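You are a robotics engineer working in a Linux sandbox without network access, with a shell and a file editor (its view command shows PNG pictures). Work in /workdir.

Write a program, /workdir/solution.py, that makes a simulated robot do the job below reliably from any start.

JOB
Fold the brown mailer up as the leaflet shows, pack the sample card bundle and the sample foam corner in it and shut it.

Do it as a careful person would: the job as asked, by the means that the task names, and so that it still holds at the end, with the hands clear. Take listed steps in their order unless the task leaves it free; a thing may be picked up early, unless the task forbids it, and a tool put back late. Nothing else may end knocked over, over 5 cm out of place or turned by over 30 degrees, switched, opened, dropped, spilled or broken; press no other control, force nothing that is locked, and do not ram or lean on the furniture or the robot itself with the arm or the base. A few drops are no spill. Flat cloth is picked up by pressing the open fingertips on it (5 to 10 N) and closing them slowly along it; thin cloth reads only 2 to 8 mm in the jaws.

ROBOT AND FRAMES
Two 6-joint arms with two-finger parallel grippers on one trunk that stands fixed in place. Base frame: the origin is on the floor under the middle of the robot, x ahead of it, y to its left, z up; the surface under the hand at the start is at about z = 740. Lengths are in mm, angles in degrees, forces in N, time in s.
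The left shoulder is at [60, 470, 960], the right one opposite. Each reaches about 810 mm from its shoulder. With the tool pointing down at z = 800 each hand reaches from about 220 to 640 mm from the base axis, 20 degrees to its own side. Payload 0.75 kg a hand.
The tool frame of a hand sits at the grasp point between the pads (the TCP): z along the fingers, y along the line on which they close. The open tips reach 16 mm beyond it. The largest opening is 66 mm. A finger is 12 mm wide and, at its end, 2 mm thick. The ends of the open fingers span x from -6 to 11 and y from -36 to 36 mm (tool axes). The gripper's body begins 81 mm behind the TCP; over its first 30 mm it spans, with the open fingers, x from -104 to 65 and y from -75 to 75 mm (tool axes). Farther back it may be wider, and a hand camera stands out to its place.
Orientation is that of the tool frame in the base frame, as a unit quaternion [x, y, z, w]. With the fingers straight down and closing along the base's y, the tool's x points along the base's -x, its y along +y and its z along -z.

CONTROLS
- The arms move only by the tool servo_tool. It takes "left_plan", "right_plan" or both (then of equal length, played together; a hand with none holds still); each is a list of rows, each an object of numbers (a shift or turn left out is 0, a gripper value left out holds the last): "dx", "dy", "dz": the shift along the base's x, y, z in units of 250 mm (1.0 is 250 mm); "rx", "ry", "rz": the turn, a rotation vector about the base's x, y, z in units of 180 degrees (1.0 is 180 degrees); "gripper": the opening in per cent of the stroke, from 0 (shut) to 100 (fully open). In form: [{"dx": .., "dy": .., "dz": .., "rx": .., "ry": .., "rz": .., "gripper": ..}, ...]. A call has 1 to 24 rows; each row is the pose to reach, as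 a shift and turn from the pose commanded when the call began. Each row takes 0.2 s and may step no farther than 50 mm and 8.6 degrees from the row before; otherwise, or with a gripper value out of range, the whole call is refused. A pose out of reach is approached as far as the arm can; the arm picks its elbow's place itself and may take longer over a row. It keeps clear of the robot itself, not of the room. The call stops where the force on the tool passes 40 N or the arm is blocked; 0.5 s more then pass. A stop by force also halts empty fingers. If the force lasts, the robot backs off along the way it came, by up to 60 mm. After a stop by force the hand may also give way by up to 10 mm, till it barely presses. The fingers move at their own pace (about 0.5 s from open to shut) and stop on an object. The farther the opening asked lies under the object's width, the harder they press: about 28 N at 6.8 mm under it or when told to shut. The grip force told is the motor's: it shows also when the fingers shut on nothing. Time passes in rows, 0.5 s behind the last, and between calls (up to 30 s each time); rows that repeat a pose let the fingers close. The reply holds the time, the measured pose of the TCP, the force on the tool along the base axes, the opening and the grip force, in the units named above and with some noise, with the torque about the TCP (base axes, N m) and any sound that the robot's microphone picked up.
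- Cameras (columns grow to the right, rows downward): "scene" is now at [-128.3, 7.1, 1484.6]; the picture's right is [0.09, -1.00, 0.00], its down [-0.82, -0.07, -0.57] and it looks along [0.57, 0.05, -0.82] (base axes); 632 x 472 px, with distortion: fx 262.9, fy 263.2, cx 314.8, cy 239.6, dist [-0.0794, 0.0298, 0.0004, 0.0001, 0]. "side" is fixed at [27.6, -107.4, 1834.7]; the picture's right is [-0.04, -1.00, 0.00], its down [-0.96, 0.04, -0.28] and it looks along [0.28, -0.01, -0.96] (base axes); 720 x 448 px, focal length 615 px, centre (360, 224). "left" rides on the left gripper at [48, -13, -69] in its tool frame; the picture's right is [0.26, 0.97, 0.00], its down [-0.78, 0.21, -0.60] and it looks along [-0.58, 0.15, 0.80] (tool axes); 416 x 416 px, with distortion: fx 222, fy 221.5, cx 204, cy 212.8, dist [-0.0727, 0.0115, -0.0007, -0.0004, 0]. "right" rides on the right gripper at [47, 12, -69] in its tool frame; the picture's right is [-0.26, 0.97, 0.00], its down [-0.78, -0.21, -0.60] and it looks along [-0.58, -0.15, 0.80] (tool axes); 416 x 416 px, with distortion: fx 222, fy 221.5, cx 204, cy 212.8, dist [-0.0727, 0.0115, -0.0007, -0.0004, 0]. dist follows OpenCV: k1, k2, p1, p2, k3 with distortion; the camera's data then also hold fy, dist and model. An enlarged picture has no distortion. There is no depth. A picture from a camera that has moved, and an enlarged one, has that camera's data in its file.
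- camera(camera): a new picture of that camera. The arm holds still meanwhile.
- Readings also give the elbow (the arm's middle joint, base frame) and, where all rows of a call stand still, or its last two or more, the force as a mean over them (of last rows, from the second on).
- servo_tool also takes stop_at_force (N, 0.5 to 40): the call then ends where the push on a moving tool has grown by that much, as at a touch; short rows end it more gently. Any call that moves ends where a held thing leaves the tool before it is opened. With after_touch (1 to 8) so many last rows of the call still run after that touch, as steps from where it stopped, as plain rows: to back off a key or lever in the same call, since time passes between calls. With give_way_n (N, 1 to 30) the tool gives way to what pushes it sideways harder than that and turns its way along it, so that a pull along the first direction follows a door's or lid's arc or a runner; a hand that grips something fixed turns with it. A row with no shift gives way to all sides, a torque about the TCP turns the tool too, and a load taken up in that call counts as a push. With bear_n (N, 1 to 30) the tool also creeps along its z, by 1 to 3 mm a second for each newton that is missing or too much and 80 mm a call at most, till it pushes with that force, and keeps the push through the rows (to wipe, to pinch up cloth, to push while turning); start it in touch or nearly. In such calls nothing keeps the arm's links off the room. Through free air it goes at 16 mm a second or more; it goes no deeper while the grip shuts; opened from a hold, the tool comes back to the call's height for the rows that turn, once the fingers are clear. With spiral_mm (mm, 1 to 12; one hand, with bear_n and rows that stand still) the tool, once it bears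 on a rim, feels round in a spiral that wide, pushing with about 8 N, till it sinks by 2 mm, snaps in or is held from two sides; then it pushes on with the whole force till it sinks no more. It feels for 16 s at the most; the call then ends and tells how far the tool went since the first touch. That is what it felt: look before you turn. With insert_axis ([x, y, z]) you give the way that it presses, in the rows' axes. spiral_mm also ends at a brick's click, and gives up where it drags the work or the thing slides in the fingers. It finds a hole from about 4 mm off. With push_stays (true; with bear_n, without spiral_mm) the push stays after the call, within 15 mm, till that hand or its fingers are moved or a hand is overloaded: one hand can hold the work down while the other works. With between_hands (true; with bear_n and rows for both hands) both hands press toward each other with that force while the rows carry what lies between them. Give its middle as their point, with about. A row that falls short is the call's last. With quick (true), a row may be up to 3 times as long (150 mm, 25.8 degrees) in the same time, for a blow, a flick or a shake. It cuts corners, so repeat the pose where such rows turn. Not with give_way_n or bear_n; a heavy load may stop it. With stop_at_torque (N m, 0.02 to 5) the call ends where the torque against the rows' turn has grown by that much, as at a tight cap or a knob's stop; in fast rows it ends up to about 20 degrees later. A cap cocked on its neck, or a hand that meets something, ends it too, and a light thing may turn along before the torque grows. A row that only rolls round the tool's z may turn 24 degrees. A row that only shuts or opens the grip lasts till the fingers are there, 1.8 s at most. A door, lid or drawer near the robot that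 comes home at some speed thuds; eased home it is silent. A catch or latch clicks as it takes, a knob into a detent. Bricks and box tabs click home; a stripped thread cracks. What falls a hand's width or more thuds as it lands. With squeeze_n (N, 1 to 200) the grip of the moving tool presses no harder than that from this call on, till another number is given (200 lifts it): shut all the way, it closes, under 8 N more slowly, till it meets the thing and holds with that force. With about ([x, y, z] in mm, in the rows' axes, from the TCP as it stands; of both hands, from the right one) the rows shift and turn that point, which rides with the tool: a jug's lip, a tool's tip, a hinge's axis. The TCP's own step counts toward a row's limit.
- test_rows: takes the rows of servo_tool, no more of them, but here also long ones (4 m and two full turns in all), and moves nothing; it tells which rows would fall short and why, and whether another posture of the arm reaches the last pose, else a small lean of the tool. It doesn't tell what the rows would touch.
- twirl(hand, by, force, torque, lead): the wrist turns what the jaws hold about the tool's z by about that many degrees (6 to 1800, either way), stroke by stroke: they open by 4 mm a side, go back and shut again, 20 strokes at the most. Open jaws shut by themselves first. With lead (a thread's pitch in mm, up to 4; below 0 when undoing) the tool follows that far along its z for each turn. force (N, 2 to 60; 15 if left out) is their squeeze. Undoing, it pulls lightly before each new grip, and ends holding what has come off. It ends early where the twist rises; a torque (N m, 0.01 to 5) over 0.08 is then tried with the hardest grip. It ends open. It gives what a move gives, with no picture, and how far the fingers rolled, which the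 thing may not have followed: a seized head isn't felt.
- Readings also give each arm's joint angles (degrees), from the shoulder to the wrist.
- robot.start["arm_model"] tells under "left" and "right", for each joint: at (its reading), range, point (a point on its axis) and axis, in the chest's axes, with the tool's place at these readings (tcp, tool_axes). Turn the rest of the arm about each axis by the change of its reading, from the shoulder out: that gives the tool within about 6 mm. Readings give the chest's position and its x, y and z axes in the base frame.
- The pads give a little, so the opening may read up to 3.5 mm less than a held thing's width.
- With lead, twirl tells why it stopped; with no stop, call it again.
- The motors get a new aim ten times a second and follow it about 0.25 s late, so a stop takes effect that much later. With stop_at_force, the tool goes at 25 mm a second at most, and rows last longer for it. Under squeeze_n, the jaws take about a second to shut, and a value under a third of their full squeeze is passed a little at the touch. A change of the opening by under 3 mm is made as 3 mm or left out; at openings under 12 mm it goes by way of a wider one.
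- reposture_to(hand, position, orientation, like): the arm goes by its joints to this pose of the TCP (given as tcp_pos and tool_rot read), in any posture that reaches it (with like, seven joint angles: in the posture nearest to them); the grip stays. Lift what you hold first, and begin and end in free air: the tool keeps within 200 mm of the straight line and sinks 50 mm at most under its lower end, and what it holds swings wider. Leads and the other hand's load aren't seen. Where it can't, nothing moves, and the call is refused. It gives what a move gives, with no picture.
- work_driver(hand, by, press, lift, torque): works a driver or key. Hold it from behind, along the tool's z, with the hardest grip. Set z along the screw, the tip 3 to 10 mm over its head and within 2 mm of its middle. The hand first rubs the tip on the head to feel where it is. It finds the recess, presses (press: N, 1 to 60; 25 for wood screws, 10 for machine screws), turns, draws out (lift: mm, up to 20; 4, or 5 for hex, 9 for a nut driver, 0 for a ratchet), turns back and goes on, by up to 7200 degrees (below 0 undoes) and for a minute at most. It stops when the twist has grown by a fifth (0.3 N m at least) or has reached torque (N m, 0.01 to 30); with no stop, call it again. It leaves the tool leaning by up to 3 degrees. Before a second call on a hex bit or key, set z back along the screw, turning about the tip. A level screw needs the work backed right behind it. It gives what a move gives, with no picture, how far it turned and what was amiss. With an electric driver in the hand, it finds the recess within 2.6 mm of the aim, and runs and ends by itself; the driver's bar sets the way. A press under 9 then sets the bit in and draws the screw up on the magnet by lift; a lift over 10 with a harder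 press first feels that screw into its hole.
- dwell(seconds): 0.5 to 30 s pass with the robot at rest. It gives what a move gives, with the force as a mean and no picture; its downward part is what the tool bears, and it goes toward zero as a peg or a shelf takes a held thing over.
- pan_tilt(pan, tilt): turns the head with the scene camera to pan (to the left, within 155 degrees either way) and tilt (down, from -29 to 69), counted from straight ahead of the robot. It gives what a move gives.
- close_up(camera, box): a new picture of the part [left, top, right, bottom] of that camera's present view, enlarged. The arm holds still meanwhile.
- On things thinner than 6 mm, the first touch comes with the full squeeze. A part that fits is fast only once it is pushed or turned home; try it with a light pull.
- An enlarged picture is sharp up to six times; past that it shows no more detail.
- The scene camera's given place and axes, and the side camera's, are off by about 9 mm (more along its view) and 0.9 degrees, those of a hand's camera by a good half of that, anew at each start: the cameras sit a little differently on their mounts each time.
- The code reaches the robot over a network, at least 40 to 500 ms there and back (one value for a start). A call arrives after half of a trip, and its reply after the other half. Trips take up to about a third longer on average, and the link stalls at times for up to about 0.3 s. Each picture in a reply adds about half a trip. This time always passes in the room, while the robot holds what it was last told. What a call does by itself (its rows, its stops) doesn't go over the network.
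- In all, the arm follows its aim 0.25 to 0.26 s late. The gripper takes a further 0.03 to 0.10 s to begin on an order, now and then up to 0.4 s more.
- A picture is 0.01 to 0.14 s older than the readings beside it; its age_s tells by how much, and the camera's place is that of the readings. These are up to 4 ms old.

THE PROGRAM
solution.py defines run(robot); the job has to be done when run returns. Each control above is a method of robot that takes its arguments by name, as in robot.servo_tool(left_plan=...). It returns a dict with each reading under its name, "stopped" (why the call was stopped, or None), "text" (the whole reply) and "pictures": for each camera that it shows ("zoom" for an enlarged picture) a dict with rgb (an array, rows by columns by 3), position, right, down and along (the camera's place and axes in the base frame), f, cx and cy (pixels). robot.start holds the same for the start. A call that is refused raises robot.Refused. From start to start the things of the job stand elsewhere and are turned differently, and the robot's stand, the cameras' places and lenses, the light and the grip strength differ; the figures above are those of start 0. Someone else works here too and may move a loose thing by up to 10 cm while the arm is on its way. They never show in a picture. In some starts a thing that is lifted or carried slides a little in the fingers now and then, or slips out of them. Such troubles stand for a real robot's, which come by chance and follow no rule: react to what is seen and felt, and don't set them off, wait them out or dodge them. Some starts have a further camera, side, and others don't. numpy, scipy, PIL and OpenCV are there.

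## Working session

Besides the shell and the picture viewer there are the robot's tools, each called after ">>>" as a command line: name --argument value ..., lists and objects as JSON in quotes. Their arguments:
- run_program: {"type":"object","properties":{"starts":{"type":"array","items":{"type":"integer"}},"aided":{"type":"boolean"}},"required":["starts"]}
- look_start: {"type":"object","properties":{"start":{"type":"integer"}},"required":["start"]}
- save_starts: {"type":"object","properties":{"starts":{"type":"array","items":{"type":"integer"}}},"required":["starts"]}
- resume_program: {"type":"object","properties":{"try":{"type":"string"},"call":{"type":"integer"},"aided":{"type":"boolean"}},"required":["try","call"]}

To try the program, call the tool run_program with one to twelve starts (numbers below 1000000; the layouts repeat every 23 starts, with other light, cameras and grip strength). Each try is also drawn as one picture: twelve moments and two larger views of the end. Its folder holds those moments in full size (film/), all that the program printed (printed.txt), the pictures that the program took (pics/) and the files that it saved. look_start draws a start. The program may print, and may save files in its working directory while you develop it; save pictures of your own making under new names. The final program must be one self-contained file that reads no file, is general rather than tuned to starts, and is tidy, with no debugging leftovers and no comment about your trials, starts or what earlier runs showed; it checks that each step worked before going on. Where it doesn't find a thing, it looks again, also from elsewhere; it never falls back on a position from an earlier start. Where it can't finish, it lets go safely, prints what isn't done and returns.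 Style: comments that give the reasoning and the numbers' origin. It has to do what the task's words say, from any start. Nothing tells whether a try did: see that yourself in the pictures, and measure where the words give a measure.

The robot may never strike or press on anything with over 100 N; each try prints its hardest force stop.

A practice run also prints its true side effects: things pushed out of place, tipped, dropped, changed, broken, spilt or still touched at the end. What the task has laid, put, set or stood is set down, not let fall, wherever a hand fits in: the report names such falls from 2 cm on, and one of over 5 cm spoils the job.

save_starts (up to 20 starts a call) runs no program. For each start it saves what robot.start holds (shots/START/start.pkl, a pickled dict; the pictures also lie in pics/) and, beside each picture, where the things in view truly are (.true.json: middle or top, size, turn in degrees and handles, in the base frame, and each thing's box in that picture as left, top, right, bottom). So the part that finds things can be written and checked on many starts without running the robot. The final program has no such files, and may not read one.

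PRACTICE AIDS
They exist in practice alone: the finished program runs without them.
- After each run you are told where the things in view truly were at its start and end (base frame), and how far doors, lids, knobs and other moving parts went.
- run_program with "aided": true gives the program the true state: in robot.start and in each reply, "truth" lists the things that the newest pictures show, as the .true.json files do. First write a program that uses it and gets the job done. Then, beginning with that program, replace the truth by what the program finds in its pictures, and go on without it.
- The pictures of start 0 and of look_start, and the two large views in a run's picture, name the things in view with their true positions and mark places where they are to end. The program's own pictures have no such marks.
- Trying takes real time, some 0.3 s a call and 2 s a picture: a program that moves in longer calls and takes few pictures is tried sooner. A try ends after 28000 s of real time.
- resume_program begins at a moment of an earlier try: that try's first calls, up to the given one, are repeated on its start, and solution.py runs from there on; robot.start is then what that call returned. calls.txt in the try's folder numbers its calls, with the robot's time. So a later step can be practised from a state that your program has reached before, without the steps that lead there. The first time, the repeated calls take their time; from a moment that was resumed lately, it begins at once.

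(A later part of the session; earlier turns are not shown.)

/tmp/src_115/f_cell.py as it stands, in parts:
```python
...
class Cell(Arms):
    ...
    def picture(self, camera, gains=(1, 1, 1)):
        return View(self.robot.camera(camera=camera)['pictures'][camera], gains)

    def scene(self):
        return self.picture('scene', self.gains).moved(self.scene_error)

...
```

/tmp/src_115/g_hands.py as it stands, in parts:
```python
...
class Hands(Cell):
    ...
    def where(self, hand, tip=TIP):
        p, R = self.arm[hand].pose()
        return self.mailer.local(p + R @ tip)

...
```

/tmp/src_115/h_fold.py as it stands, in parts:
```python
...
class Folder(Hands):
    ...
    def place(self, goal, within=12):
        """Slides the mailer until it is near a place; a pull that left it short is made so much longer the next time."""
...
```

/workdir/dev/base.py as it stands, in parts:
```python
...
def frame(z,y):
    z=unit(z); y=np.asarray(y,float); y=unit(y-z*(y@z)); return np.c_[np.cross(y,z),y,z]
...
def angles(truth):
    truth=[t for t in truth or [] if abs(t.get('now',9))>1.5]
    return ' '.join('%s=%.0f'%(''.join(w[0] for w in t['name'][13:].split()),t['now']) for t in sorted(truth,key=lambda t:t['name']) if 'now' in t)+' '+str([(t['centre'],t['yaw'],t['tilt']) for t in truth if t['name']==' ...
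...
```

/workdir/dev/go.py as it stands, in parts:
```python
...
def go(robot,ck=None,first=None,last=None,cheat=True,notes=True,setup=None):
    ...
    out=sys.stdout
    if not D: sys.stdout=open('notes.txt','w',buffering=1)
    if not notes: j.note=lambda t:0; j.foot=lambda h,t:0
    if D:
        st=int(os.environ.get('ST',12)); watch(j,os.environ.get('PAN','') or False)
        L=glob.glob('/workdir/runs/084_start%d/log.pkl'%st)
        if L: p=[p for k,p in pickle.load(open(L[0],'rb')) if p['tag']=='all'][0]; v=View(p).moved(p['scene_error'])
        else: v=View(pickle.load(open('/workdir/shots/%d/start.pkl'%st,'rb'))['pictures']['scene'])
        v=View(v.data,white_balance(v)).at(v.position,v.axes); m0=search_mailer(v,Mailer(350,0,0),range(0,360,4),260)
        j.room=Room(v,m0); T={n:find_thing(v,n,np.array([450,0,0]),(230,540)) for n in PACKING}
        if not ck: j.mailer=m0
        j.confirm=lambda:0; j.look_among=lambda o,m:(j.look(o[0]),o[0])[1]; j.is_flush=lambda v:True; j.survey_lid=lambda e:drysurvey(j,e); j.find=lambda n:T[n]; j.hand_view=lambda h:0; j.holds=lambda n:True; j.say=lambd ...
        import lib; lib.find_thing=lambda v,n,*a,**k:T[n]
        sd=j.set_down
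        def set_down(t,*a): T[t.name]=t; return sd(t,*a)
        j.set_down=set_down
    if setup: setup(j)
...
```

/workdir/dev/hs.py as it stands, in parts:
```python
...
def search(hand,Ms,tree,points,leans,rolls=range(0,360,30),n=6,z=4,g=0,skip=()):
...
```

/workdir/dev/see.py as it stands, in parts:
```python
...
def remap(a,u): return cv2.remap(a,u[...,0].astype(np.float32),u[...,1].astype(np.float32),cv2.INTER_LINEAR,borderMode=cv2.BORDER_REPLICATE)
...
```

```bash
cd /workdir; cat dev/lib.py; python3 - <<'E'
import pickle
s=pickle.load(open('/workdir/shots/0/start.pkl','rb')); print([k for k in s]); print(s['head pan, tilt'])
E
ls shots; grep -n "fit_mailer" dev/*.py | cut -c1-120 | head -20
cat > src/a_geom.py <<'E'
"""Folds the flat mailer into a box, packs the card bundle and the foam corner, and shuts the lid.

The order is the leaflet's: back and front wall, the four ears, each side wall rolled over its ears until its tabs
click into their slots, then the contents, the lid's wings and flap, and the lid. One hand pins the mailer while the
other folds.

The arms are soft and their readings are off by more than the board is thick, so the flat blank first serves as a gauge
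for calibrating arms and cameras. From then on a model of the mailer (its place and the angle of each crease) is fitted
to a picture after every step, and a step is repeated until the picture shows it done.

The numbers: sizes are those of the blank, of the two things and of the gripper. A fingertip's way follows the arc of
the panel that it moves, in the mailer's own frame. A crease in this board springs back to about 0.6 of the angle it was
bent to, less 8 degrees, so each is bent that much further than it has to stay. Lengths are in mm, angles in degrees
and forces in N unless said otherwise.
"""
import contextlib
import itertools
import re

import cv2
import numpy as np
from scipy.optimize import least_squares
from scipy.spatial.transform import Rotation

HANDS = ('left', 'right')
SIDE = {'left': -1, 'right': 1}      # sign of the mailer's X on that hand's side
OTHER = {'left': 'right', 'right': 'left'}
# All work is done in the base frame lowered onto the table top; the calibration finds that top's exact height.
TABLE = np.array([0.0, 0.0, 740.0])
UP = np.array([0.0, 0.0, 1.0])


class Failed(Exception):
    """A step could not be done; the text says which."""


class Moved(Failed):
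    """The mailer is not where the hands went for it."""


class Blocked(Failed):
    """A hand keeps running into something, or cannot reach its place."""


def unit(v):
    v = np.asarray(v, float)
    return v / np.linalg.norm(v)


def spin(vector):
    """Rotation matrix of a rotation vector in radians."""
    return cv2.Rodrigues(np.asarray(vector, float))[0]


def rot(axis, degrees):
    return spin(unit(axis) * np.radians(degrees))


def turn_between(R0, R1):
    """The rotation vector, in radians, that takes one orientation to another."""
    return Rotation.from_matrix(R1 @ R0.T).as_rotvec()


def yawed(degrees):
    return rot(UP, degrees)


def aim(fingers, camera):
    """Tool orientation with the fingers along one direction and the camera side (+x) toward another."""
    z = unit(fingers)
    y = unit(np.cross(z, camera))
    return np.c_[np.cross(y, z), y, z]


def wrap(angle, period=360):
    return (angle + period / 2) % period - period / 2
E
cat > src/b_model.py <<'E'
# ---------------------------------------------------------------- the mailer
# Mailer frame: origin under the middle of the base, X along it to the right, Y toward the lid.
BOARD = 3.0                          # thickness
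HALF_X, HALF_Y = 93.2, 56.6          # creases of the side walls and of the front and back wall


def make_panels():
    """The flat blank's panels as measured on it: parent, crease and outline; 'cut' lists the free edges.

    A side wall is double: 'outer' stands up, the narrow 'top' passes over the ears, and 'inner' comes down behind them.
    """
    panels = {}

    def add(name, parent, crease, outward, outline, cut):
        panels[name] = dict(parent=parent, crease=np.array([*crease, BOARD / 2]), axis=np.cross([*outward, 0], UP),
                            outline=np.array(outline, float), cut=cut)

    def add_side(hand, name, parent, x, outline, cut):
        s = SIDE[hand]
        add(f'{hand} {name}', parent, (s * x, 0), (s, 0), [(s * a, b) for a, b in outline], cut)

    def arc(x, y, r, first, last, n):
        return [(x + r * np.cos(a), y + r * np.sin(a)) for a in np.radians(np.linspace(first, last, n))]

    add('base', None, (0, 0), (1, 0), [(-93.2, -56.6), (93.2, -56.6), (93.2, 56.6), (-93.2, 56.6)], [])
    add('front', 'base', (0, -56.6), (0, -1),
        [(-90, -56.6), (-90, -119)] + arc(0, -119, 11, 180, 0, 5) + [(90, -119), (90, -56.6)], range(1, 7))
    add('back', 'base', (0, 56.6), (0, 1), [(90, 56.6), (90, 119.5), (-90, 119.5), (-90, 56.6)], [])
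    add('lid', 'back', (0, 119.5), (0, 1), [(82, 119.5), (82, 229), (-82, 229), (-82, 119.5)], [])
    add('flap', 'lid', (0, 229), (0, 1),
        [(78, 229)] + arc(58, 267, 20, 0, 90, 4) + arc(-58, 267, 20, 90, 180, 4) + [(-78, 229)], range(9))
    for hand in HANDS:
        add_side(hand, 'outer', 'base', 93.2, [(93.2, -58), (156.3, -58), (156.3, 58), (93.2, 58)], [0, 2])
        add_side(hand, 'top', f'{hand} outer', 156.3, [(156.3, -54), (163.1, -54), (163.1, 54), (156.3, 54)], [])
        add_side(hand, 'inner', f'{hand} top', 163.1,
                 [(163.1, -54)] + [(225.4, y) for y in (-51, -42, -18, 18, 42, 51)] + [(163.1, 54)], [0, 1, 3, 5, 6])
        for t, wall in ((-1, 'front'), (1, 'back')):
            add_side(hand, f'{wall} ear', wall, 90,
                     [(90, t * 59.5), (143, t * 59.5), (143, t * 101), (118, t * 115), (90, t * 117)], range(4))
        add_side(hand, 'wing', 'lid', 82,
                 [(82, 121.5), (100, 126), (116, 136), (129, 151), (137, 168), (137, 203), (82, 223)], range(6))
    return panels


PANELS = make_panels()


def carried(name):
    """A panel and all that hang on it."""
    names = [name]
    for other, panel in PANELS.items():
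        if panel['parent'] in names:
            names.append(other)
    return names


class Mailer:
    """Where the mailer lies and how far each crease is folded (degrees, inward)."""

    def __init__(self, x, y, yaw, folds=None):
        self.x, self.y, self.yaw = x, y, yaw
        self.folds = {name: 0.0 for name in PANELS if name != 'base'} | (folds or {})

    def but(self, folds=None):
        """The same mailer with some creases folded otherwise."""
        return Mailer(self.x, self.y, self.yaw, self.folds | (folds or {}))

    def toward(self, goal, part):
        """The same mailer slid part of the way to another place."""
        return Mailer(self.x + part * (goal.x - self.x), self.y + part * (goal.y - self.y),
                      self.yaw + part * wrap(goal.yaw - self.yaw), self.folds)

    def off(self, other):
        """The larger of the shift and of what the turn makes at the side walls, in mm."""
        return max(np.hypot(other.x - self.x, other.y - self.y), 120 * np.radians(abs(wrap(other.yaw - self.yaw))))

    def near(self, other, shift, turn):
        return np.hypot(other.x - self.x, other.y - self.y) < shift and abs(wrap(other.yaw - self.yaw)) < turn

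    def rolled(self, hand):
        """Whether a double wall is rolled in, which takes two right angles."""
        return self.folds[f'{hand} top'] + self.folds[f'{hand} inner'] > 160

    @property
    def boxed(self):
        """With both double walls rolled in, the front half is rigid and gives the place whatever the lid does."""
        return all(map(self.rolled, HANDS))

    @property
    def axes(self):
        return yawed(self.yaw)

    def world(self, point):
        return np.asarray(point, float) @ self.axes.T + [self.x, self.y, 0]

    def local(self, point):
        return (np.asarray(point, float) - [self.x, self.y, 0]) @ self.axes

    def placed(self):
        """For each panel the rotation and shift that carry it from the flat blank into the room."""
        out = {'base': (self.axes, np.array([self.x, self.y, 0.0]))}
        for name, fold in self.folds.items():
            panel = PANELS[name]
            R, t = out[panel['parent']]
            Q = spin(panel['axis'] * np.radians(fold))
            out[name] = (R @ Q, t + R @ (panel['crease'] - Q @ panel['crease']))
        return out

    def outlines(self):
        return [PANELS[name]['outline'] @ R[:, :2].T + t for name, (R, t) in self.placed().items()]

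    def on(self, name, x, y):
        """Mailer-frame place of the point of a panel that lies at x, y in the flat blank."""
        R, t = self.placed()[name]
        return self.local(R @ [x, y, BOARD / 2] + t)
E
cat > src/c_vision.py <<'E'
# ---------------------------------------------------------------- pictures
class View:
    """A picture with its camera, and maps of how brown and how bright it is and of where the robot is.

    Brown is red less blue over the brightness, which a shadow hardly changes: it is 0.14 on the board, 0 on grey and
    white, and -0.08 on the blue table top. The thresholds on it lie between these.
    """

    def __init__(self, picture, gains=(1, 1, 1)):
        self.data = picture
        self.position = picture['position'] - TABLE
        self.axes = Rotation.from_matrix(np.c_[picture['right'], picture['down'], picture['along']]).as_matrix()
        self.rgb = cv2.GaussianBlur(picture['rgb'] * np.float32(gains), (0, 0), 0.7)
        self.size = np.array(self.rgb.shape[1::-1])
        self.bright = self.rgb.sum(2)
        self.brown = (self.rgb[..., 0] - self.rgb[..., 2]) / (self.bright + 60)
        # The robot is black or dark grey, while board and table keep their tint in a shadow.
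        dark = (self.bright < 130) | ((self.bright < 260) & (np.ptp(self.rgb, axis=2) < 0.04 * self.bright + 3))
        dark &= (self.brown > -0.045) & (self.brown < 0.07)
        kernel = np.ones((5, 5), np.uint8)
        wide = cv2.morphologyEx(dark.astype(np.uint8), cv2.MORPH_OPEN, kernel)      # thin dark lines are edges
        self.robot = cv2.dilate(wide, kernel).astype(np.float32)

    def at(self, position, axes):
        """The same picture with its camera in another pose."""
        view = object.__new__(View)
        view.__dict__.update(self.__dict__, position=position, axes=axes)
        return view

    def moved(self, change):
        """The same picture with its camera shifted by change[:3] and turned by change[3:]."""
        return self.at(self.position + change[:3], spin(change[3:]) @ self.axes)

    def project(self, points):
        """Pixels of points in the room, by OpenCV's lens model."""
        d = (np.asarray(points, float) - self.position) @ self.axes
        depth = np.maximum(d[..., 2], 0.4 * np.linalg.norm(d, axis=-1))     # keeps what is behind out of the picture
        x, y = d[..., 0] / depth, d[..., 1] / depth
        if 'dist' in self.data:
            k1, k2, p1, p2, k3 = self.data['dist']
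            r2 = x * x + y * y
            gain = 1 + r2 * (k1 + r2 * (k2 + r2 * k3))
            x, y = (x * gain + 2 * p1 * x * y + p2 * (r2 + 2 * x * x),
                    y * gain + 2 * p2 * x * y + p1 * (r2 + 2 * y * y))
        f = self.data['f']
        return np.stack([self.data['cx'] + f * x, self.data['cy'] + self.data.get('fy', f) * y], -1)

    def scale(self, mailer):
        """Pixels per mm at the mailer."""
        return self.data['f'] / np.linalg.norm(self.position - mailer.world([0, 0, 0]))

    def evidence(self):
        """+1 where the picture is brown, -1 where it is not, and 0 on the robot."""
        return np.clip((self.brown - 0.06) / 0.05, -1, 1) * (1 - self.robot)

    def covered(self, outlines):
        """The pixels that some polygons in the room cover."""
        mask = np.zeros(self.brown.shape, np.uint8)
        for points in outlines:
            cv2.fillPoly(mask, [np.int32(self.project(points).round())], 1)
        return mask

    def inside(self, pixels):
        return ((pixels > 2) & (pixels < self.size - 3)).all(-1)


def sample(image, pixels):
    """An image's values at a grid of pixels, which need not be whole ones."""
    pixels = pixels.astype(np.float32)
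    return cv2.remap(image, pixels[..., 0], pixels[..., 1], cv2.INTER_LINEAR, borderMode=cv2.BORDER_REPLICATE)


def make_edges(spacing=4.0):
    """Points along all panel edges: panel number, place in the flat blank, outward direction, is it a cut edge."""
    rows = []
    for number, panel in enumerate(PANELS.values()):
        corners = panel['outline']
        sense = np.sign(cv2.contourArea(corners.astype(np.float32), True))
        for i, (a, b) in enumerate(zip(corners, np.roll(corners, -1, 0))):
            along, count = unit(b - a), max(1, int(np.linalg.norm(b - a) / spacing))
            outward = sense * along[1], -sense * along[0], 0
            for part in (np.arange(count) + 0.5) / count:
                rows.append([number, *(a + part * (b - a)), BOARD / 2, *outward, i in panel['cut']])
    rows = np.array(rows, float)
    return rows[:, 0].astype(int), rows[:, 1:4], rows[:, 4:7], rows[:, 7] > 0


EDGE_PANEL, EDGE_PLACE, EDGE_OUTWARD, EDGE_CUT = make_edges()


def edge_points(mailer, eye):
    """The edge points in the room, their outward directions, and their panels' normals toward the eye.

    They lie on the face that is turned to the eye, but on an upright wall on its outside, which makes the outline.
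    """
    placed = list(mailer.placed().values())
    R = np.array([p[0] for p in placed])[EDGE_PANEL]
    points = np.einsum('nij,nj->ni', R, EDGE_PLACE) + np.array([p[1] for p in placed])[EDGE_PANEL]
    normal = R[:, :, 2] * np.sign(((eye - points) * R[:, :, 2]).sum(1))[:, None]
    face = np.where(np.abs(R[:, 2:, 2]) < 0.4, -R[:, :, 2], normal)
    return points + face * BOARD / 2, np.einsum('nij,nj->ni', R, EDGE_OUTWARD), normal


def first_hit(mailer, eye, points):
    """For the rays from the eye through the points: the first panel met (or -1), and how far beyond the point."""
    rays = points - eye
    nearest, panel_hit = np.full(len(points), np.inf), np.full(len(points), -1)
    for number, (name, (R, t)) in enumerate(mailer.placed().items()):
        origin, d = (eye - t) @ R, rays @ R
        reach = (BOARD / 2 - origin[2]) / np.where(np.abs(d[:, 2]) < 1e-9, 1e-9, d[:, 2])
        x, y = (origin[:2] + reach[:, None] * d[:, :2]).T[..., None]
        # A point is inside the outline if a line from it crosses an odd number of edges.
        (ax, ay), (bx, by) = PANELS[name]['outline'].T, np.roll(PANELS[name]['outline'], -1, 0).T
        crossing = ((ay > y) != (by > y)) & (x < ax + (y - ay) * (bx - ax) / (by - ay + 1e-9))
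        hit = (crossing.sum(1) % 2 == 1) & (reach > 0) & (reach < nearest)
        nearest[hit], panel_hit[hit] = reach[hit], number
    return panel_hit, (nearest - 1) * np.linalg.norm(rays, axis=1)


def seen_edges(view, mailer):
    """The edge points that the view should show: numbers, pixels, outward picture directions, is it the outline."""
    points, outward, normal = edge_points(mailer, view.position)
    pixels = view.project(points)
    along = view.project(points + np.cross(normal, outward)) - pixels
    across = np.c_[along[:, 1], -along[:, 0]] / (np.linalg.norm(along, axis=1, keepdims=True) + 1e-9)
    across *= np.sign(((view.project(points + outward) - pixels) * across).sum(1))[:, None]
    ray = points - view.position
    ray /= np.linalg.norm(ray, axis=1, keepdims=True)
    front, depth = first_hit(mailer, view.position, points - 2 * outward)
    unhidden, edge_on = (front == EDGE_PANEL) | (depth > -BOARD), np.abs((ray * normal).sum(1)) <= 0.06
    chosen = np.flatnonzero(view.inside(pixels) & unhidden & ~edge_on & (np.linalg.norm(along, axis=1) > 0.05))
    # An edge belongs to the outline if no panel shows 5 mm beside it.
    behind = first_hit(mailer, view.position, points + 5 * across @ view.axes[:, :2].T)[0]
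    return chosen, pixels[chosen], across[chosen], behind[chosen] < 0


def find_outline(view, pixels, across, reach):
    """Looks across the expected outline, up to reach pixels, for the step from brown to not brown.

    Returns the pixels found, which of them are real steps, and which of the expected ones the robot does not hide.
    """
    steps = np.arange(-reach - 1.5, reach + 1.6, 0.5)
    line = pixels[:, None] + across[:, None] * steps[:, None]
    brown = sample(view.brown, line)
    free = (sample(view.robot, line) < 0.1) & view.inside(line)
    fall, steps = (brown[:, :-6] - brown[:, 6:]) * free[:, 3:-3], steps[3:-3]
    # From board to table the fall is 0.22; of two such steps the nearer one wins, and a third of one still counts.
    merit = np.minimum(fall, 0.25) * (1 - 0.3 * np.abs(steps) / reach) + 0.1 * fall
    best = merit.argmax(1).clip(2, len(steps) - 3)
    near = np.take_along_axis(fall, best[:, None] + np.arange(-2, 3), 1)
    weight = near.clip(0) ** 4 + 1e-12
    offset = steps[best] + 0.5 * weight @ np.arange(-2, 3) / weight.sum(1)
    found = (near[:, 2] > 0.07) & (near[:, 0] > 0) & (near[:, 4] > 0)
    return pixels + across * offset[:, None], found, free[:, len(steps) // 2 + 3]


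def fit_outline(scene, spread, reaches):
    """Fits parameters so that the model's outline lies on the pictured one, searching less far in each round.

    scene(parameters) gives the view and the mailer; spread is how far each parameter may be expected to be from
    zero. Returns the parameters, their information matrix, the number of outline points that agree, and their share.
    """
    spread = np.asarray(spread, float)
    x, prior = np.zeros(len(spread)), np.diag(spread ** -2)
    for reach in reaches:
        view, mailer = scene(x)
        chosen, pixels, across, outline = seen_edges(view, mailer)
        if mailer.boxed:
            outline &= EDGE_PLACE[chosen, 1] < 25
        if outline.sum() < 10:
            return x, prior, 0, 0.0
        target, found, free = find_outline(view, pixels[outline], across[outline], reach)
        chosen, target, across = chosen[outline][found], target[found], across[outline][found]

        def misses(parameters):
            v, m = scene(parameters)
            return ((v.project(edge_points(m, v.position)[0][chosen]) - target) * across).sum(1)

        miss = misses(x)
        slope = np.stack([(misses(x + d) - miss) / d.sum() for d in np.diag(spread / 100)], 1)
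        step = np.zeros(len(x))
        for k in range(5):
            # Cauchy weights with a shrinking scale: stray matches count less and less. Neighbouring points err
            # alike, so each counts a quarter.
            scale = max(reach / (2 + 2 * k), 0.6)
            weight = 0.25 / (scale ** 2 + (miss + slope @ step) ** 2)
            information = slope.T @ (slope * weight[:, None]) + prior
            step = -np.linalg.solve(information, slope.T @ (weight * miss) + prior @ x)
        x = x + step
    agree = int((np.abs(miss + slope @ step) < 1.5).sum())
    return x, information, agree, agree / max(free.sum(), agree, 1)


def contrast(view, scale):
    """Structure tensor (xx, xy, yy) of the colours' logarithms, per mm; scale is in pixels per mm."""
    logs = cv2.GaussianBlur(np.log(view.rgb + 20), (0, 0), 0.5 * scale)
    dy, dx = np.gradient(logs * scale, axis=(0, 1))
    return cv2.GaussianBlur(np.dstack([(dx * dx).mean(2), (dx * dy).mean(2), (dy * dy).mean(2)]), (0, 0), scale)


def edge_support(view, tensor, mailer, name):
    """How well the picture bears out the free edges and the outline of a panel and of what hangs on it.

    Board in front of board shows only as a change of shade, so sharpness counts as well as the step in brown. Each
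    point may earn as much as it may lose, which gives a pose that shows more edges no advantage.
    """
    chosen, pixels, across, outline = seen_edges(view, mailer)
    keep = np.isin(EDGE_PANEL[chosen], [list(PANELS).index(n) for n in carried(name)]) & (EDGE_CUT[chosen] | outline)
    if not keep.any():
        return 0.0
    pixels, (nx, ny), outline = pixels[keep, None], across[keep].T, outline[keep]
    xx, xy, yy = sample(tensor, pixels)[:, 0].T
    sharp = np.sqrt(np.maximum(xx * nx * nx + 2 * xy * nx * ny + yy * ny * ny, 0))
    gap = across[keep, None] * 3.5 * view.scale(mailer)
    inner, outer = sample(view.brown, pixels - gap)[:, 0], sample(view.brown, pixels + gap)[:, 0]
    support = np.minimum(sharp / 0.06, 1) - 0.5 + outline * (np.clip((inner - outer) / 0.12, 0, 1) - 0.5)
    return float((support - (inner < 0.04)) @ (sample(view.robot, pixels)[:, 0] < 0.1))
E
cat > src/d_arm.py <<'E'
# ---------------------------------------------------------------- the arms
JOINTS = [0, 1, 3, 4, 5, 6]          # the third of the seven readings is a fixed joint
OPEN = 66.0                          # the largest opening
TIP = np.array([2.5, 0.0, 16.0])     # middle between the finger ends, in the tool frame
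# The soft joints as measured on this kind of arm: degrees of give for each N m, and the usual size of three causes of
# lag with how much they vary: a constant, a sag for each N m of gravity, and friction. The lag is refined on the way.
GIVE = np.radians([0.75, 0.26, 0.27, 0.7, 0.55, 0.7])
USUAL_LAG = np.radians([[0, 0, 0.25], [0.35, 0.09, 0.6], [0, 0.19, 0.55], [0, 0.4, 0.23], [0, 0.3, 0.25], [0, 0, 0.38]])
LAG_SPREAD = np.radians([0.3, 0.05, 0.12])
LAG_NOISE = np.radians(0.25)


class Way:
    """A pose of the TCP to pass through, the opening (None keeps it) and the force to exert there."""

    def __init__(self, p, R, opening=None, push=(0, 0, 0)):
        self.p, self.R, self.opening, self.push = np.asarray(p, float), R, opening, np.asarray(push, float)


class Arm:
    """One arm's kinematics, the errors of its readings, and how its soft joints lag behind their command."""

    def __init__(self, hand, start):
        model, chest = start['arm_model'][hand], np.array(start['chest position']) - TABLE
        self.hand = hand
        self.rest = np.radians(np.array(model['at'])[JOINTS])
        self.limits = np.radians(np.array(model['range'])[JOINTS])
        self.points = np.array(model['point'])[JOINTS] + chest
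        self.axes = np.array([unit(a) for a in np.array(model['axis'])[JOINTS]])
        self.tcp = np.array(model['tcp']) + chest
        self.tool = Rotation.from_matrix(np.array(model['tool_axes']).T).as_matrix()
        self.errors = np.zeros(18)       # joint zeros; shift and turn of the arm's foot; the same of its camera
        self.mount = None                # the camera in the tool frame, once it is calibrated
        self.lag_terms, self.lag_doubt = USUAL_LAG.copy(), np.array([np.diag(LAG_SPREAD ** 2)] * 6)
        self.read(start)
        self.wanted, self.command = self.q, self.q
        self.heading = np.zeros(6)       # the sense in which each joint last moved, from -1 to 1
        self.synced = False              # whether the command is known absolutely, not just from a reading
        self.opening, self.push = OPEN, np.zeros(3)
        self.trim = np.zeros(3)          # a local correction of the aim
        self.trail = []                  # the commands and openings since the hand was last in free air

    def read(self, reply):
        self.q = np.radians(np.array(reply[self.hand + '_joint angles'])[JOINTS])
        self.force = np.array(reply[self.hand + '_force'])
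        self.width = reply[self.hand + '_gripper_width']

    def chain(self, q):
        """TCP, tool axes, joint places and joint axes as the robot itself reckons them."""
        R, t, points, axes = np.eye(3), np.zeros(3), [], []
        for point, axis, angle in zip(self.points, self.axes, q - self.rest):
            points.append(R @ point + t)
            axes.append(R @ axis)
            Q = spin(axis * angle)
            R, t = R @ Q, t + R @ (point - Q @ point)
        return R @ self.tcp + t, R @ self.tool, np.array(points), np.array(axes)

    def pose(self, q=None, errors=None):
        """The true TCP and tool axes at these joint readings."""
        errors = self.errors if errors is None else errors
        p, R = self.chain((self.q if q is None else q) + errors[:6])[:2]
        Q = spin(errors[9:12])
        return self.points[1] + errors[6:9] + Q @ (p - self.points[1]), Q @ R

    def solve(self, p, R, q, limited=True):
        """Joint readings near q for a true pose, by damped least squares, or None where it is out of reach."""
        for _ in range(40):
            p1, R1 = self.pose(q)
            miss = np.r_[p - p1, 200 * turn_between(R1, R)]      # 200 mm: from the wrist to the TCP
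            if np.abs(miss).max() < 0.05:
                return q if not limited or ((q > self.limits[:, 0]) & (q < self.limits[:, 1])).all() else None
            tcp, _, points, axes = self.chain(q + self.errors[:6])
            J = np.r_[np.cross(axes, tcp - points).T, 200 * axes.T]
            step = np.linalg.solve(J.T @ J + 4 * np.eye(6), J.T @ miss)
            q = q + step * min(1, 0.4 / np.abs(step).max())
        return None

    def posture(self, p, R, bend=1):
        """The posture for a pose: elbow up, and the wrist bent downward (1) or upward (-1)."""
        away = p - self.points[0]
        waist = np.arctan2(away[1], away[0]) * np.sign(self.axes[0, 2])
        q = self.solve(p, R, np.r_[waist, np.radians([10, 100, 0, 70, 0])], limited=False)
        if q is None:
            return None
        if wrap(q[4], 2 * np.pi) * bend < 0:
            q = q * [1, 1, 1, 1, -1, 1] + [0, 0, 0, np.pi, 0, np.pi]
        return self.solve(p, R, wrap(q, 2 * np.pi))

    def load(self, q):
        """Gravity's torque on the joints, from rough link masses (kg); only its change with posture matters."""
        p, R, points, axes = self.chain(q)
        masses = ((0.8, 1, 0.3 * points[1] + 0.7 * points[2]), (0.55, 2, 0.4 * points[2] + 0.6 * points[3]),
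                  (0.4, 3, 0.4 * points[3] + 0.6 * points[4]), (0.85, 5, p - 110 * R[:, 2]))
        torque = np.zeros(6)
        for mass, last, centre in masses:
            torque[:last + 1] += mass * (axes * np.cross(centre - points, [0, 0, -0.00981])).sum(1)[:last + 1]
        return torque

    def lag_causes(self, q, heading):
        """What the lag terms multiply; the shoulder's friction grows with its load."""
        load = self.load(q)
        return np.c_[np.ones(6), load, -heading * np.array([1, 0.08 + 0.142 * abs(load[1]), 1, 1, 1, 1])]

    def lag(self, q, heading):
        """Reading minus command in free air, for joints that last moved in the given senses."""
        return (self.lag_terms * self.lag_causes(q, heading)).sum(1)

    def learn(self, joints):
        """Refines the lag terms of these joints with the lag now read (a Kalman update)."""
        causes = self.lag_causes(self.q, self.heading)
        surprise = self.q - self.command - self.lag(self.q, self.heading)
        for k in np.flatnonzero(joints):
            gain = self.lag_doubt[k] @ causes[k] / (causes[k] @ self.lag_doubt[k] @ causes[k] + LAG_NOISE ** 2)
            self.lag_terms[k] += gain * np.clip(surprise[k], -3 * LAG_NOISE, 3 * LAG_NOISE)
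            self.lag_doubt[k] -= np.outer(gain, causes[k] @ self.lag_doubt[k])

    def lead(self, q, push):
        """How far the joints must be commanded beyond q for the fingertips to exert a force."""
        p, R, points, axes = self.chain(q)
        return GIVE * (np.cross(axes, p + R @ TIP - points) @ push) / 1000

    def push_lost(self):
        """The robot may end a hard push without a word: the hand is still in its place but reads next to no force."""
        hard, slack = np.linalg.norm(self.push) > 18, self.force @ -self.push < 0.3 * self.push @ self.push
        return hard and slack and np.linalg.norm(self.pose()[0] - self.pose(self.wanted)[0]) < 12


def between(pose0, pose1, step, turn, least=1):
    """Evenly spaced poses after pose0 up to pose1, at most step mm and turn degrees apart."""
    (p0, R0), (p1, R1) = pose0, pose1
    v = turn_between(R0, R1)
    n = int(max(1, least, np.ceil(np.linalg.norm(p1 - p0) / step), np.ceil(np.degrees(np.linalg.norm(v)) / turn)))
    return [(p0 + (p1 - p0) * i / n, spin(v * i / n) @ R0) for i in range(1, n + 1)]


class Arms:
    """Moves both arms along true poses; each joint is commanded ahead by its sag and friction."""

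    def __init__(self, robot):
        self.robot = robot
        self.arm = {hand: Arm(hand, robot.start) for hand in HANDS}
        self.clicks = 0                  # how many have been heard
        self.stopped = ''                # why the last move ended early
        self.patience = np.inf           # how many more stops the present step may meet
        self.order = list(HANDS)         # the hand that moved last comes first

    def take(self, reply):
        """Takes in the readings of a reply."""
        self.clicks += str(reply.get('heard', '')).count('click')
        for arm in self.arm.values():
            arm.read(reply)
        return reply

    def reposture(self, hand, p, R, bend=1):
        """Goes to a pose by the robot's own joint move; after this the command is known in absolute terms."""
        arm = self.arm[hand]
        q = arm.posture(p, R, bend)
        if q is None:
            raise Blocked(f'the {hand} arm does not reach {np.round(p + TABLE)}')
        command = q - arm.lag(q, 0)
        p, R = arm.chain(command)[:2]
        try:
            self.take(self.robot.reposture_to(hand=hand, position=(p + TABLE).tolist(),
                                              orientation=Rotation.from_matrix(R).as_quat().tolist(),
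                                              like=np.insert(np.degrees(command), 2, 0).tolist()))
        except self.robot.Refused as reason:
            raise Blocked(f'the {hand} arm finds no way to {np.round(p + TABLE)}') from reason
        arm.command, arm.wanted, arm.synced = command, q, True
        arm.push, arm.trim, arm.trail = np.zeros(3), np.zeros(3), []

    def rows(self, commands):
        """Rows for the first commands, as many as one call takes, and how many commands are done after each.

        A call has up to 24 rows of at most 50 mm and 8.6 degrees, in units of 250 mm and half a turn.
        """
        plans, done = {hand: [] for hand in commands}, []
        begin = last = {hand: self.arm[hand].chain(self.arm[hand].command)[:2] for hand in commands}
        for i in range(max(map(len, commands.values()))):
            now = {hand: path[min(i, len(path) - 1)] for hand, path in commands.items()}
            poses = {hand: self.arm[hand].chain(q)[:2] for hand, (q, _) in now.items()}
            steps = {hand: between(last[hand], poses[hand], 49, 8.5) for hand in commands}
            count = max(map(len, steps.values()))
            if len(done) + count > 24:
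                break
            for hand, (p0, R0) in begin.items():
                for p, R in steps[hand] + steps[hand][-1:] * (count - len(steps[hand])):
                    values = np.r_[(p - p0) / 250, turn_between(R0, R) / np.pi]
                    plans[hand].append(dict(zip(('dx', 'dy', 'dz', 'rx', 'ry', 'rz'), values.tolist())))
                    if now[hand][1] is not None:
                        plans[hand][-1]['gripper'] = float(100 * now[hand][1] / OPEN)
            done += [i] * (count - 1) + [i + 1]
            last = poses
        return {hand + '_plan': plan for hand, plan in plans.items()}, done

    def reset(self, moving):
        """An overload resets the commands of both arms; returns what makes a still hand take up its push again."""
        still = {hand: [(arm.command, None)] * 2 for hand, arm in self.arm.items() if hand not in moving}
        for arm in self.arm.values():
            arm.command, arm.synced = arm.q - arm.lag(arm.q, 0), False
        return still

    def play(self, commands, carrying=False, **options):
        """Sends lists of (joint command, opening); returns False if the robot was stopped on the way."""
        moving = list(commands)
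        if any(arm.push_lost() for arm in self.arm.values()):
            self.say('PUSH LOST')
            commands = commands | self.reset(moving)
        while True:
            plans, done = self.rows(commands)
            reply = self.take(self.robot.servo_tool(**plans, **options))
            stopped, short = reply['stopped'], re.search(r'(left|right) hand out of reach.*', reply['text'])
            row = re.search(r'row (\d+)', stopped or (short[0] if short else ''))
            count = max(1, done[min(int(row[1]), len(done)) - 1] if row else done[-1])
            for hand, path in commands.items():
                arm = self.arm[hand]
                for command, opening in path[:count]:
                    arm.command, arm.opening = command, arm.opening if opening is None else opening
                    arm.trail.append((arm.command, arm.opening))
            if short and not stopped:
                # The robot ends a call at a row that it cannot reach, and its command is then a little off ours.
                self.say('SHORT', short[0][50:])
                for hand in moving:
                    arm = self.arm[hand]
                    arm.wanted, arm.synced = arm.q, arm.synced and hand != short[1]
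                self.stopped = short[0]
                return False
            if not stopped and count >= max(map(len, commands.values())):
                return True
            commands = {hand: path[count:] or path[-1:] for hand, path in commands.items()}
            if not stopped:
                continue
            still = self.reset(moving)
            commands |= still
            # A panel that slides along the fingers is also reported as a lost load; that is no reason to stop.
            if carrying or 'left the tool' not in stopped:
                for hand in moving:
                    self.arm[hand].wanted, self.arm[hand].push = self.arm[hand].q, np.zeros(3)
                if still:
                    self.play(still)
                self.stopped = stopped
                return False

    def move(self, ways, step=40, turn=7, free=True, steady=False, **options):
        """Moves hands through lists of Ways, in rows of step mm and turn degrees; False if it was stopped.

        free says that nothing is touched, and steady that the arm is to stand still while the fingers move.
        """
        commands, ends = {}, {}
        for hand, way in ways.items():
            arm, commands[hand] = self.arm[hand], []
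            q, heading, push, travel = arm.wanted, arm.heading, arm.push, np.zeros(6)
            last, goal = arm.pose(q), q + arm.lead(q, push)
            for point in way:
                p, next_push = point.p + arm.trim, point.push
                # A push grows by 4 N a row at most, so that the lagging arm lands softly.
                poses = between(last, (p, point.R), step, turn, np.ceil(np.abs(next_push - push).max() / 4))
                for pose, force in zip(poses, np.linspace(push, next_push, len(poses) + 1)[1:]):
                    q = arm.solve(*pose, q)
                    if q is None:
                        raise Blocked(f'the {hand} arm does not reach {np.round(pose[0] + TABLE)}')
                    change = q + arm.lead(q, force) - goal
                    goal = goal + change
                    # The lead against friction changes sides gradually, so that a joint at rest is not shaken.
                    heading = heading if steady else np.clip(heading + change / np.radians(0.08), -1, 1)
                    travel = np.where(travel * change >= 0, travel, 0) + change
                    commands[hand].append((goal - arm.lag(q, heading), point.opening))
                last, push = (p, point.R), next_push
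            ends[hand] = q, heading, push, travel
        self.order.sort(key=lambda hand: hand not in ways)
        if not self.play(commands, **options):
            self.patience -= 1
            if self.patience < 0:
                raise Blocked(f'the {self.order[0]} hand is blocked')
            return False
        for hand, (q, heading, push, travel) in ends.items():
            arm = self.arm[hand]
            arm.wanted, arm.heading, arm.push = q, heading, push
            if free and arm.synced and not push.any():
                # Only a joint that has run clear of its sticking range tells anything about its lag.
                arm.learn(np.abs(travel) > np.radians(0.7))
        return True

    def retreat(self):
        """Takes the hands back into free air the way they came, first the one that moved last.

        Jaws that have been open do not shut again on the way, or they might carry the mailer off.
        """
        for hand in self.order:
            arm = self.arm[hand]
            if len(arm.trail) > 1:
                places = np.array([arm.pose(q + arm.lag(q, 0))[0] for q, _ in arm.trail])
                here = np.linalg.norm(places - arm.pose()[0], axis=1).argmin()
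                commands, openings = zip(*arm.trail[here::-1])
                openings = np.maximum(openings, np.minimum(np.maximum.accumulate(openings), 20))
                self.play({hand: list(zip(commands, openings))}, squeeze_n=200)
                arm.wanted, arm.push, arm.trail = arm.q, np.zeros(3), []
E
grep -n "self.reply\|\.reply" src/*.py | cut -c1-140
```

```text
import glob,pickle,sys,time
for _f in sorted(glob.glob('/workdir/src/*.py')): exec(compile(open(_f).read(),_f,'exec'))
np.set_printoptions(precision=1,suppress=True,linewidth=200)
['stopped', 'text', 'time', 'left_tcp_pos', 'left_tool_rot', 'left_force', 'left_wrist_torque', 'left_gripper_width', 'left_grip_force', 'left_joint angles', 'left_elbow', 'right_tcp_pos', 'right_tool_rot', 'right_force', 'right_wrist_torque', 'right_gripper_width', 'right_grip_force', 'right_joint angles', 'right_elbow', 'chest position', 'chest axes', 'head pan, tilt', 'pictures', 'arm_model']
[5.2, 55.4]
0
1
10
100
11
12
1234
13
14
15
16
17
18
19
2
20
21
22
3
4
5
5678
6
7
8
9
90001
dev/devjob.py:70:    j.fit_mailer=lambda v,g,*a,**k:(g,300,1.0); j.robot.robot.job=j; j.dry=True
dev/devjob.py:103:    v,f=peek(j,tag); j.mailer=j.fit_mailer(v,j.mailer.but(f))[0]
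dev/devjob.py:114:    j.robot.tag=tag; v=j.mailer_view(j.mailer); j.robot.tag=''; f=tfolds(j.robot.truth); m,c,s=j.fit_m
dev/ov.py:14:        m,c,s=j.fit_mailer(v,m,{},6); ims.append(overlay(v,m)); print(c,s)
dev/t25.py:6:    v=View(p).moved(p['scene_error']); m,c,s=j.fit_mailer(v,M,slack=5); T=contrast(v,v.scale(m)); o=[]
dev/t40.py:7:        m,c,s=j.fit_mailer(v,m,{},6)
dev/t5.py:8:    c=Cell(R); f,n,sh=c.fit_mailer(v,g); bad=[]
dev/t6.py:3:L=load('18'); c=offline(); g=search_blank(View(L[0][1])); v=View(L[1][1]); f,n,sh=c.fit_mailer(v,g); print(g
dev/t66.py:10:        j=object.__new__(Cell); m=search_mailer(v,g,range(-44,45,4),130); m=j.fit_mailer(v,m,dict(back=5,l
dev/t72.py:9:    j=object.__new__(Cell); found=search_mailer(v,g,range(-44,45,4),130); m,c,s=j.fit_mailer(v,found,None,6
dev/t75.py:9:    found=search_mailer(v,g,range(-44,45,4),130); m=j.fit_mailer(v,found,None,6)[0]; m=j.fit_mailer(v,m,Non
src/h_fold.py:128:        self.say('bitten', held, self.reply[hand + '_grip_force'], self.arm[hand].force)
src/h_fold.py:131:            self.say('tilted', self.arm[hand].width, self.reply[hand + '_grip_force'], self.arm[hand].force)
src/h_fold.py:266:        self.note('shut %.0f' % self.reply[hand + '_grip_force'])
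```

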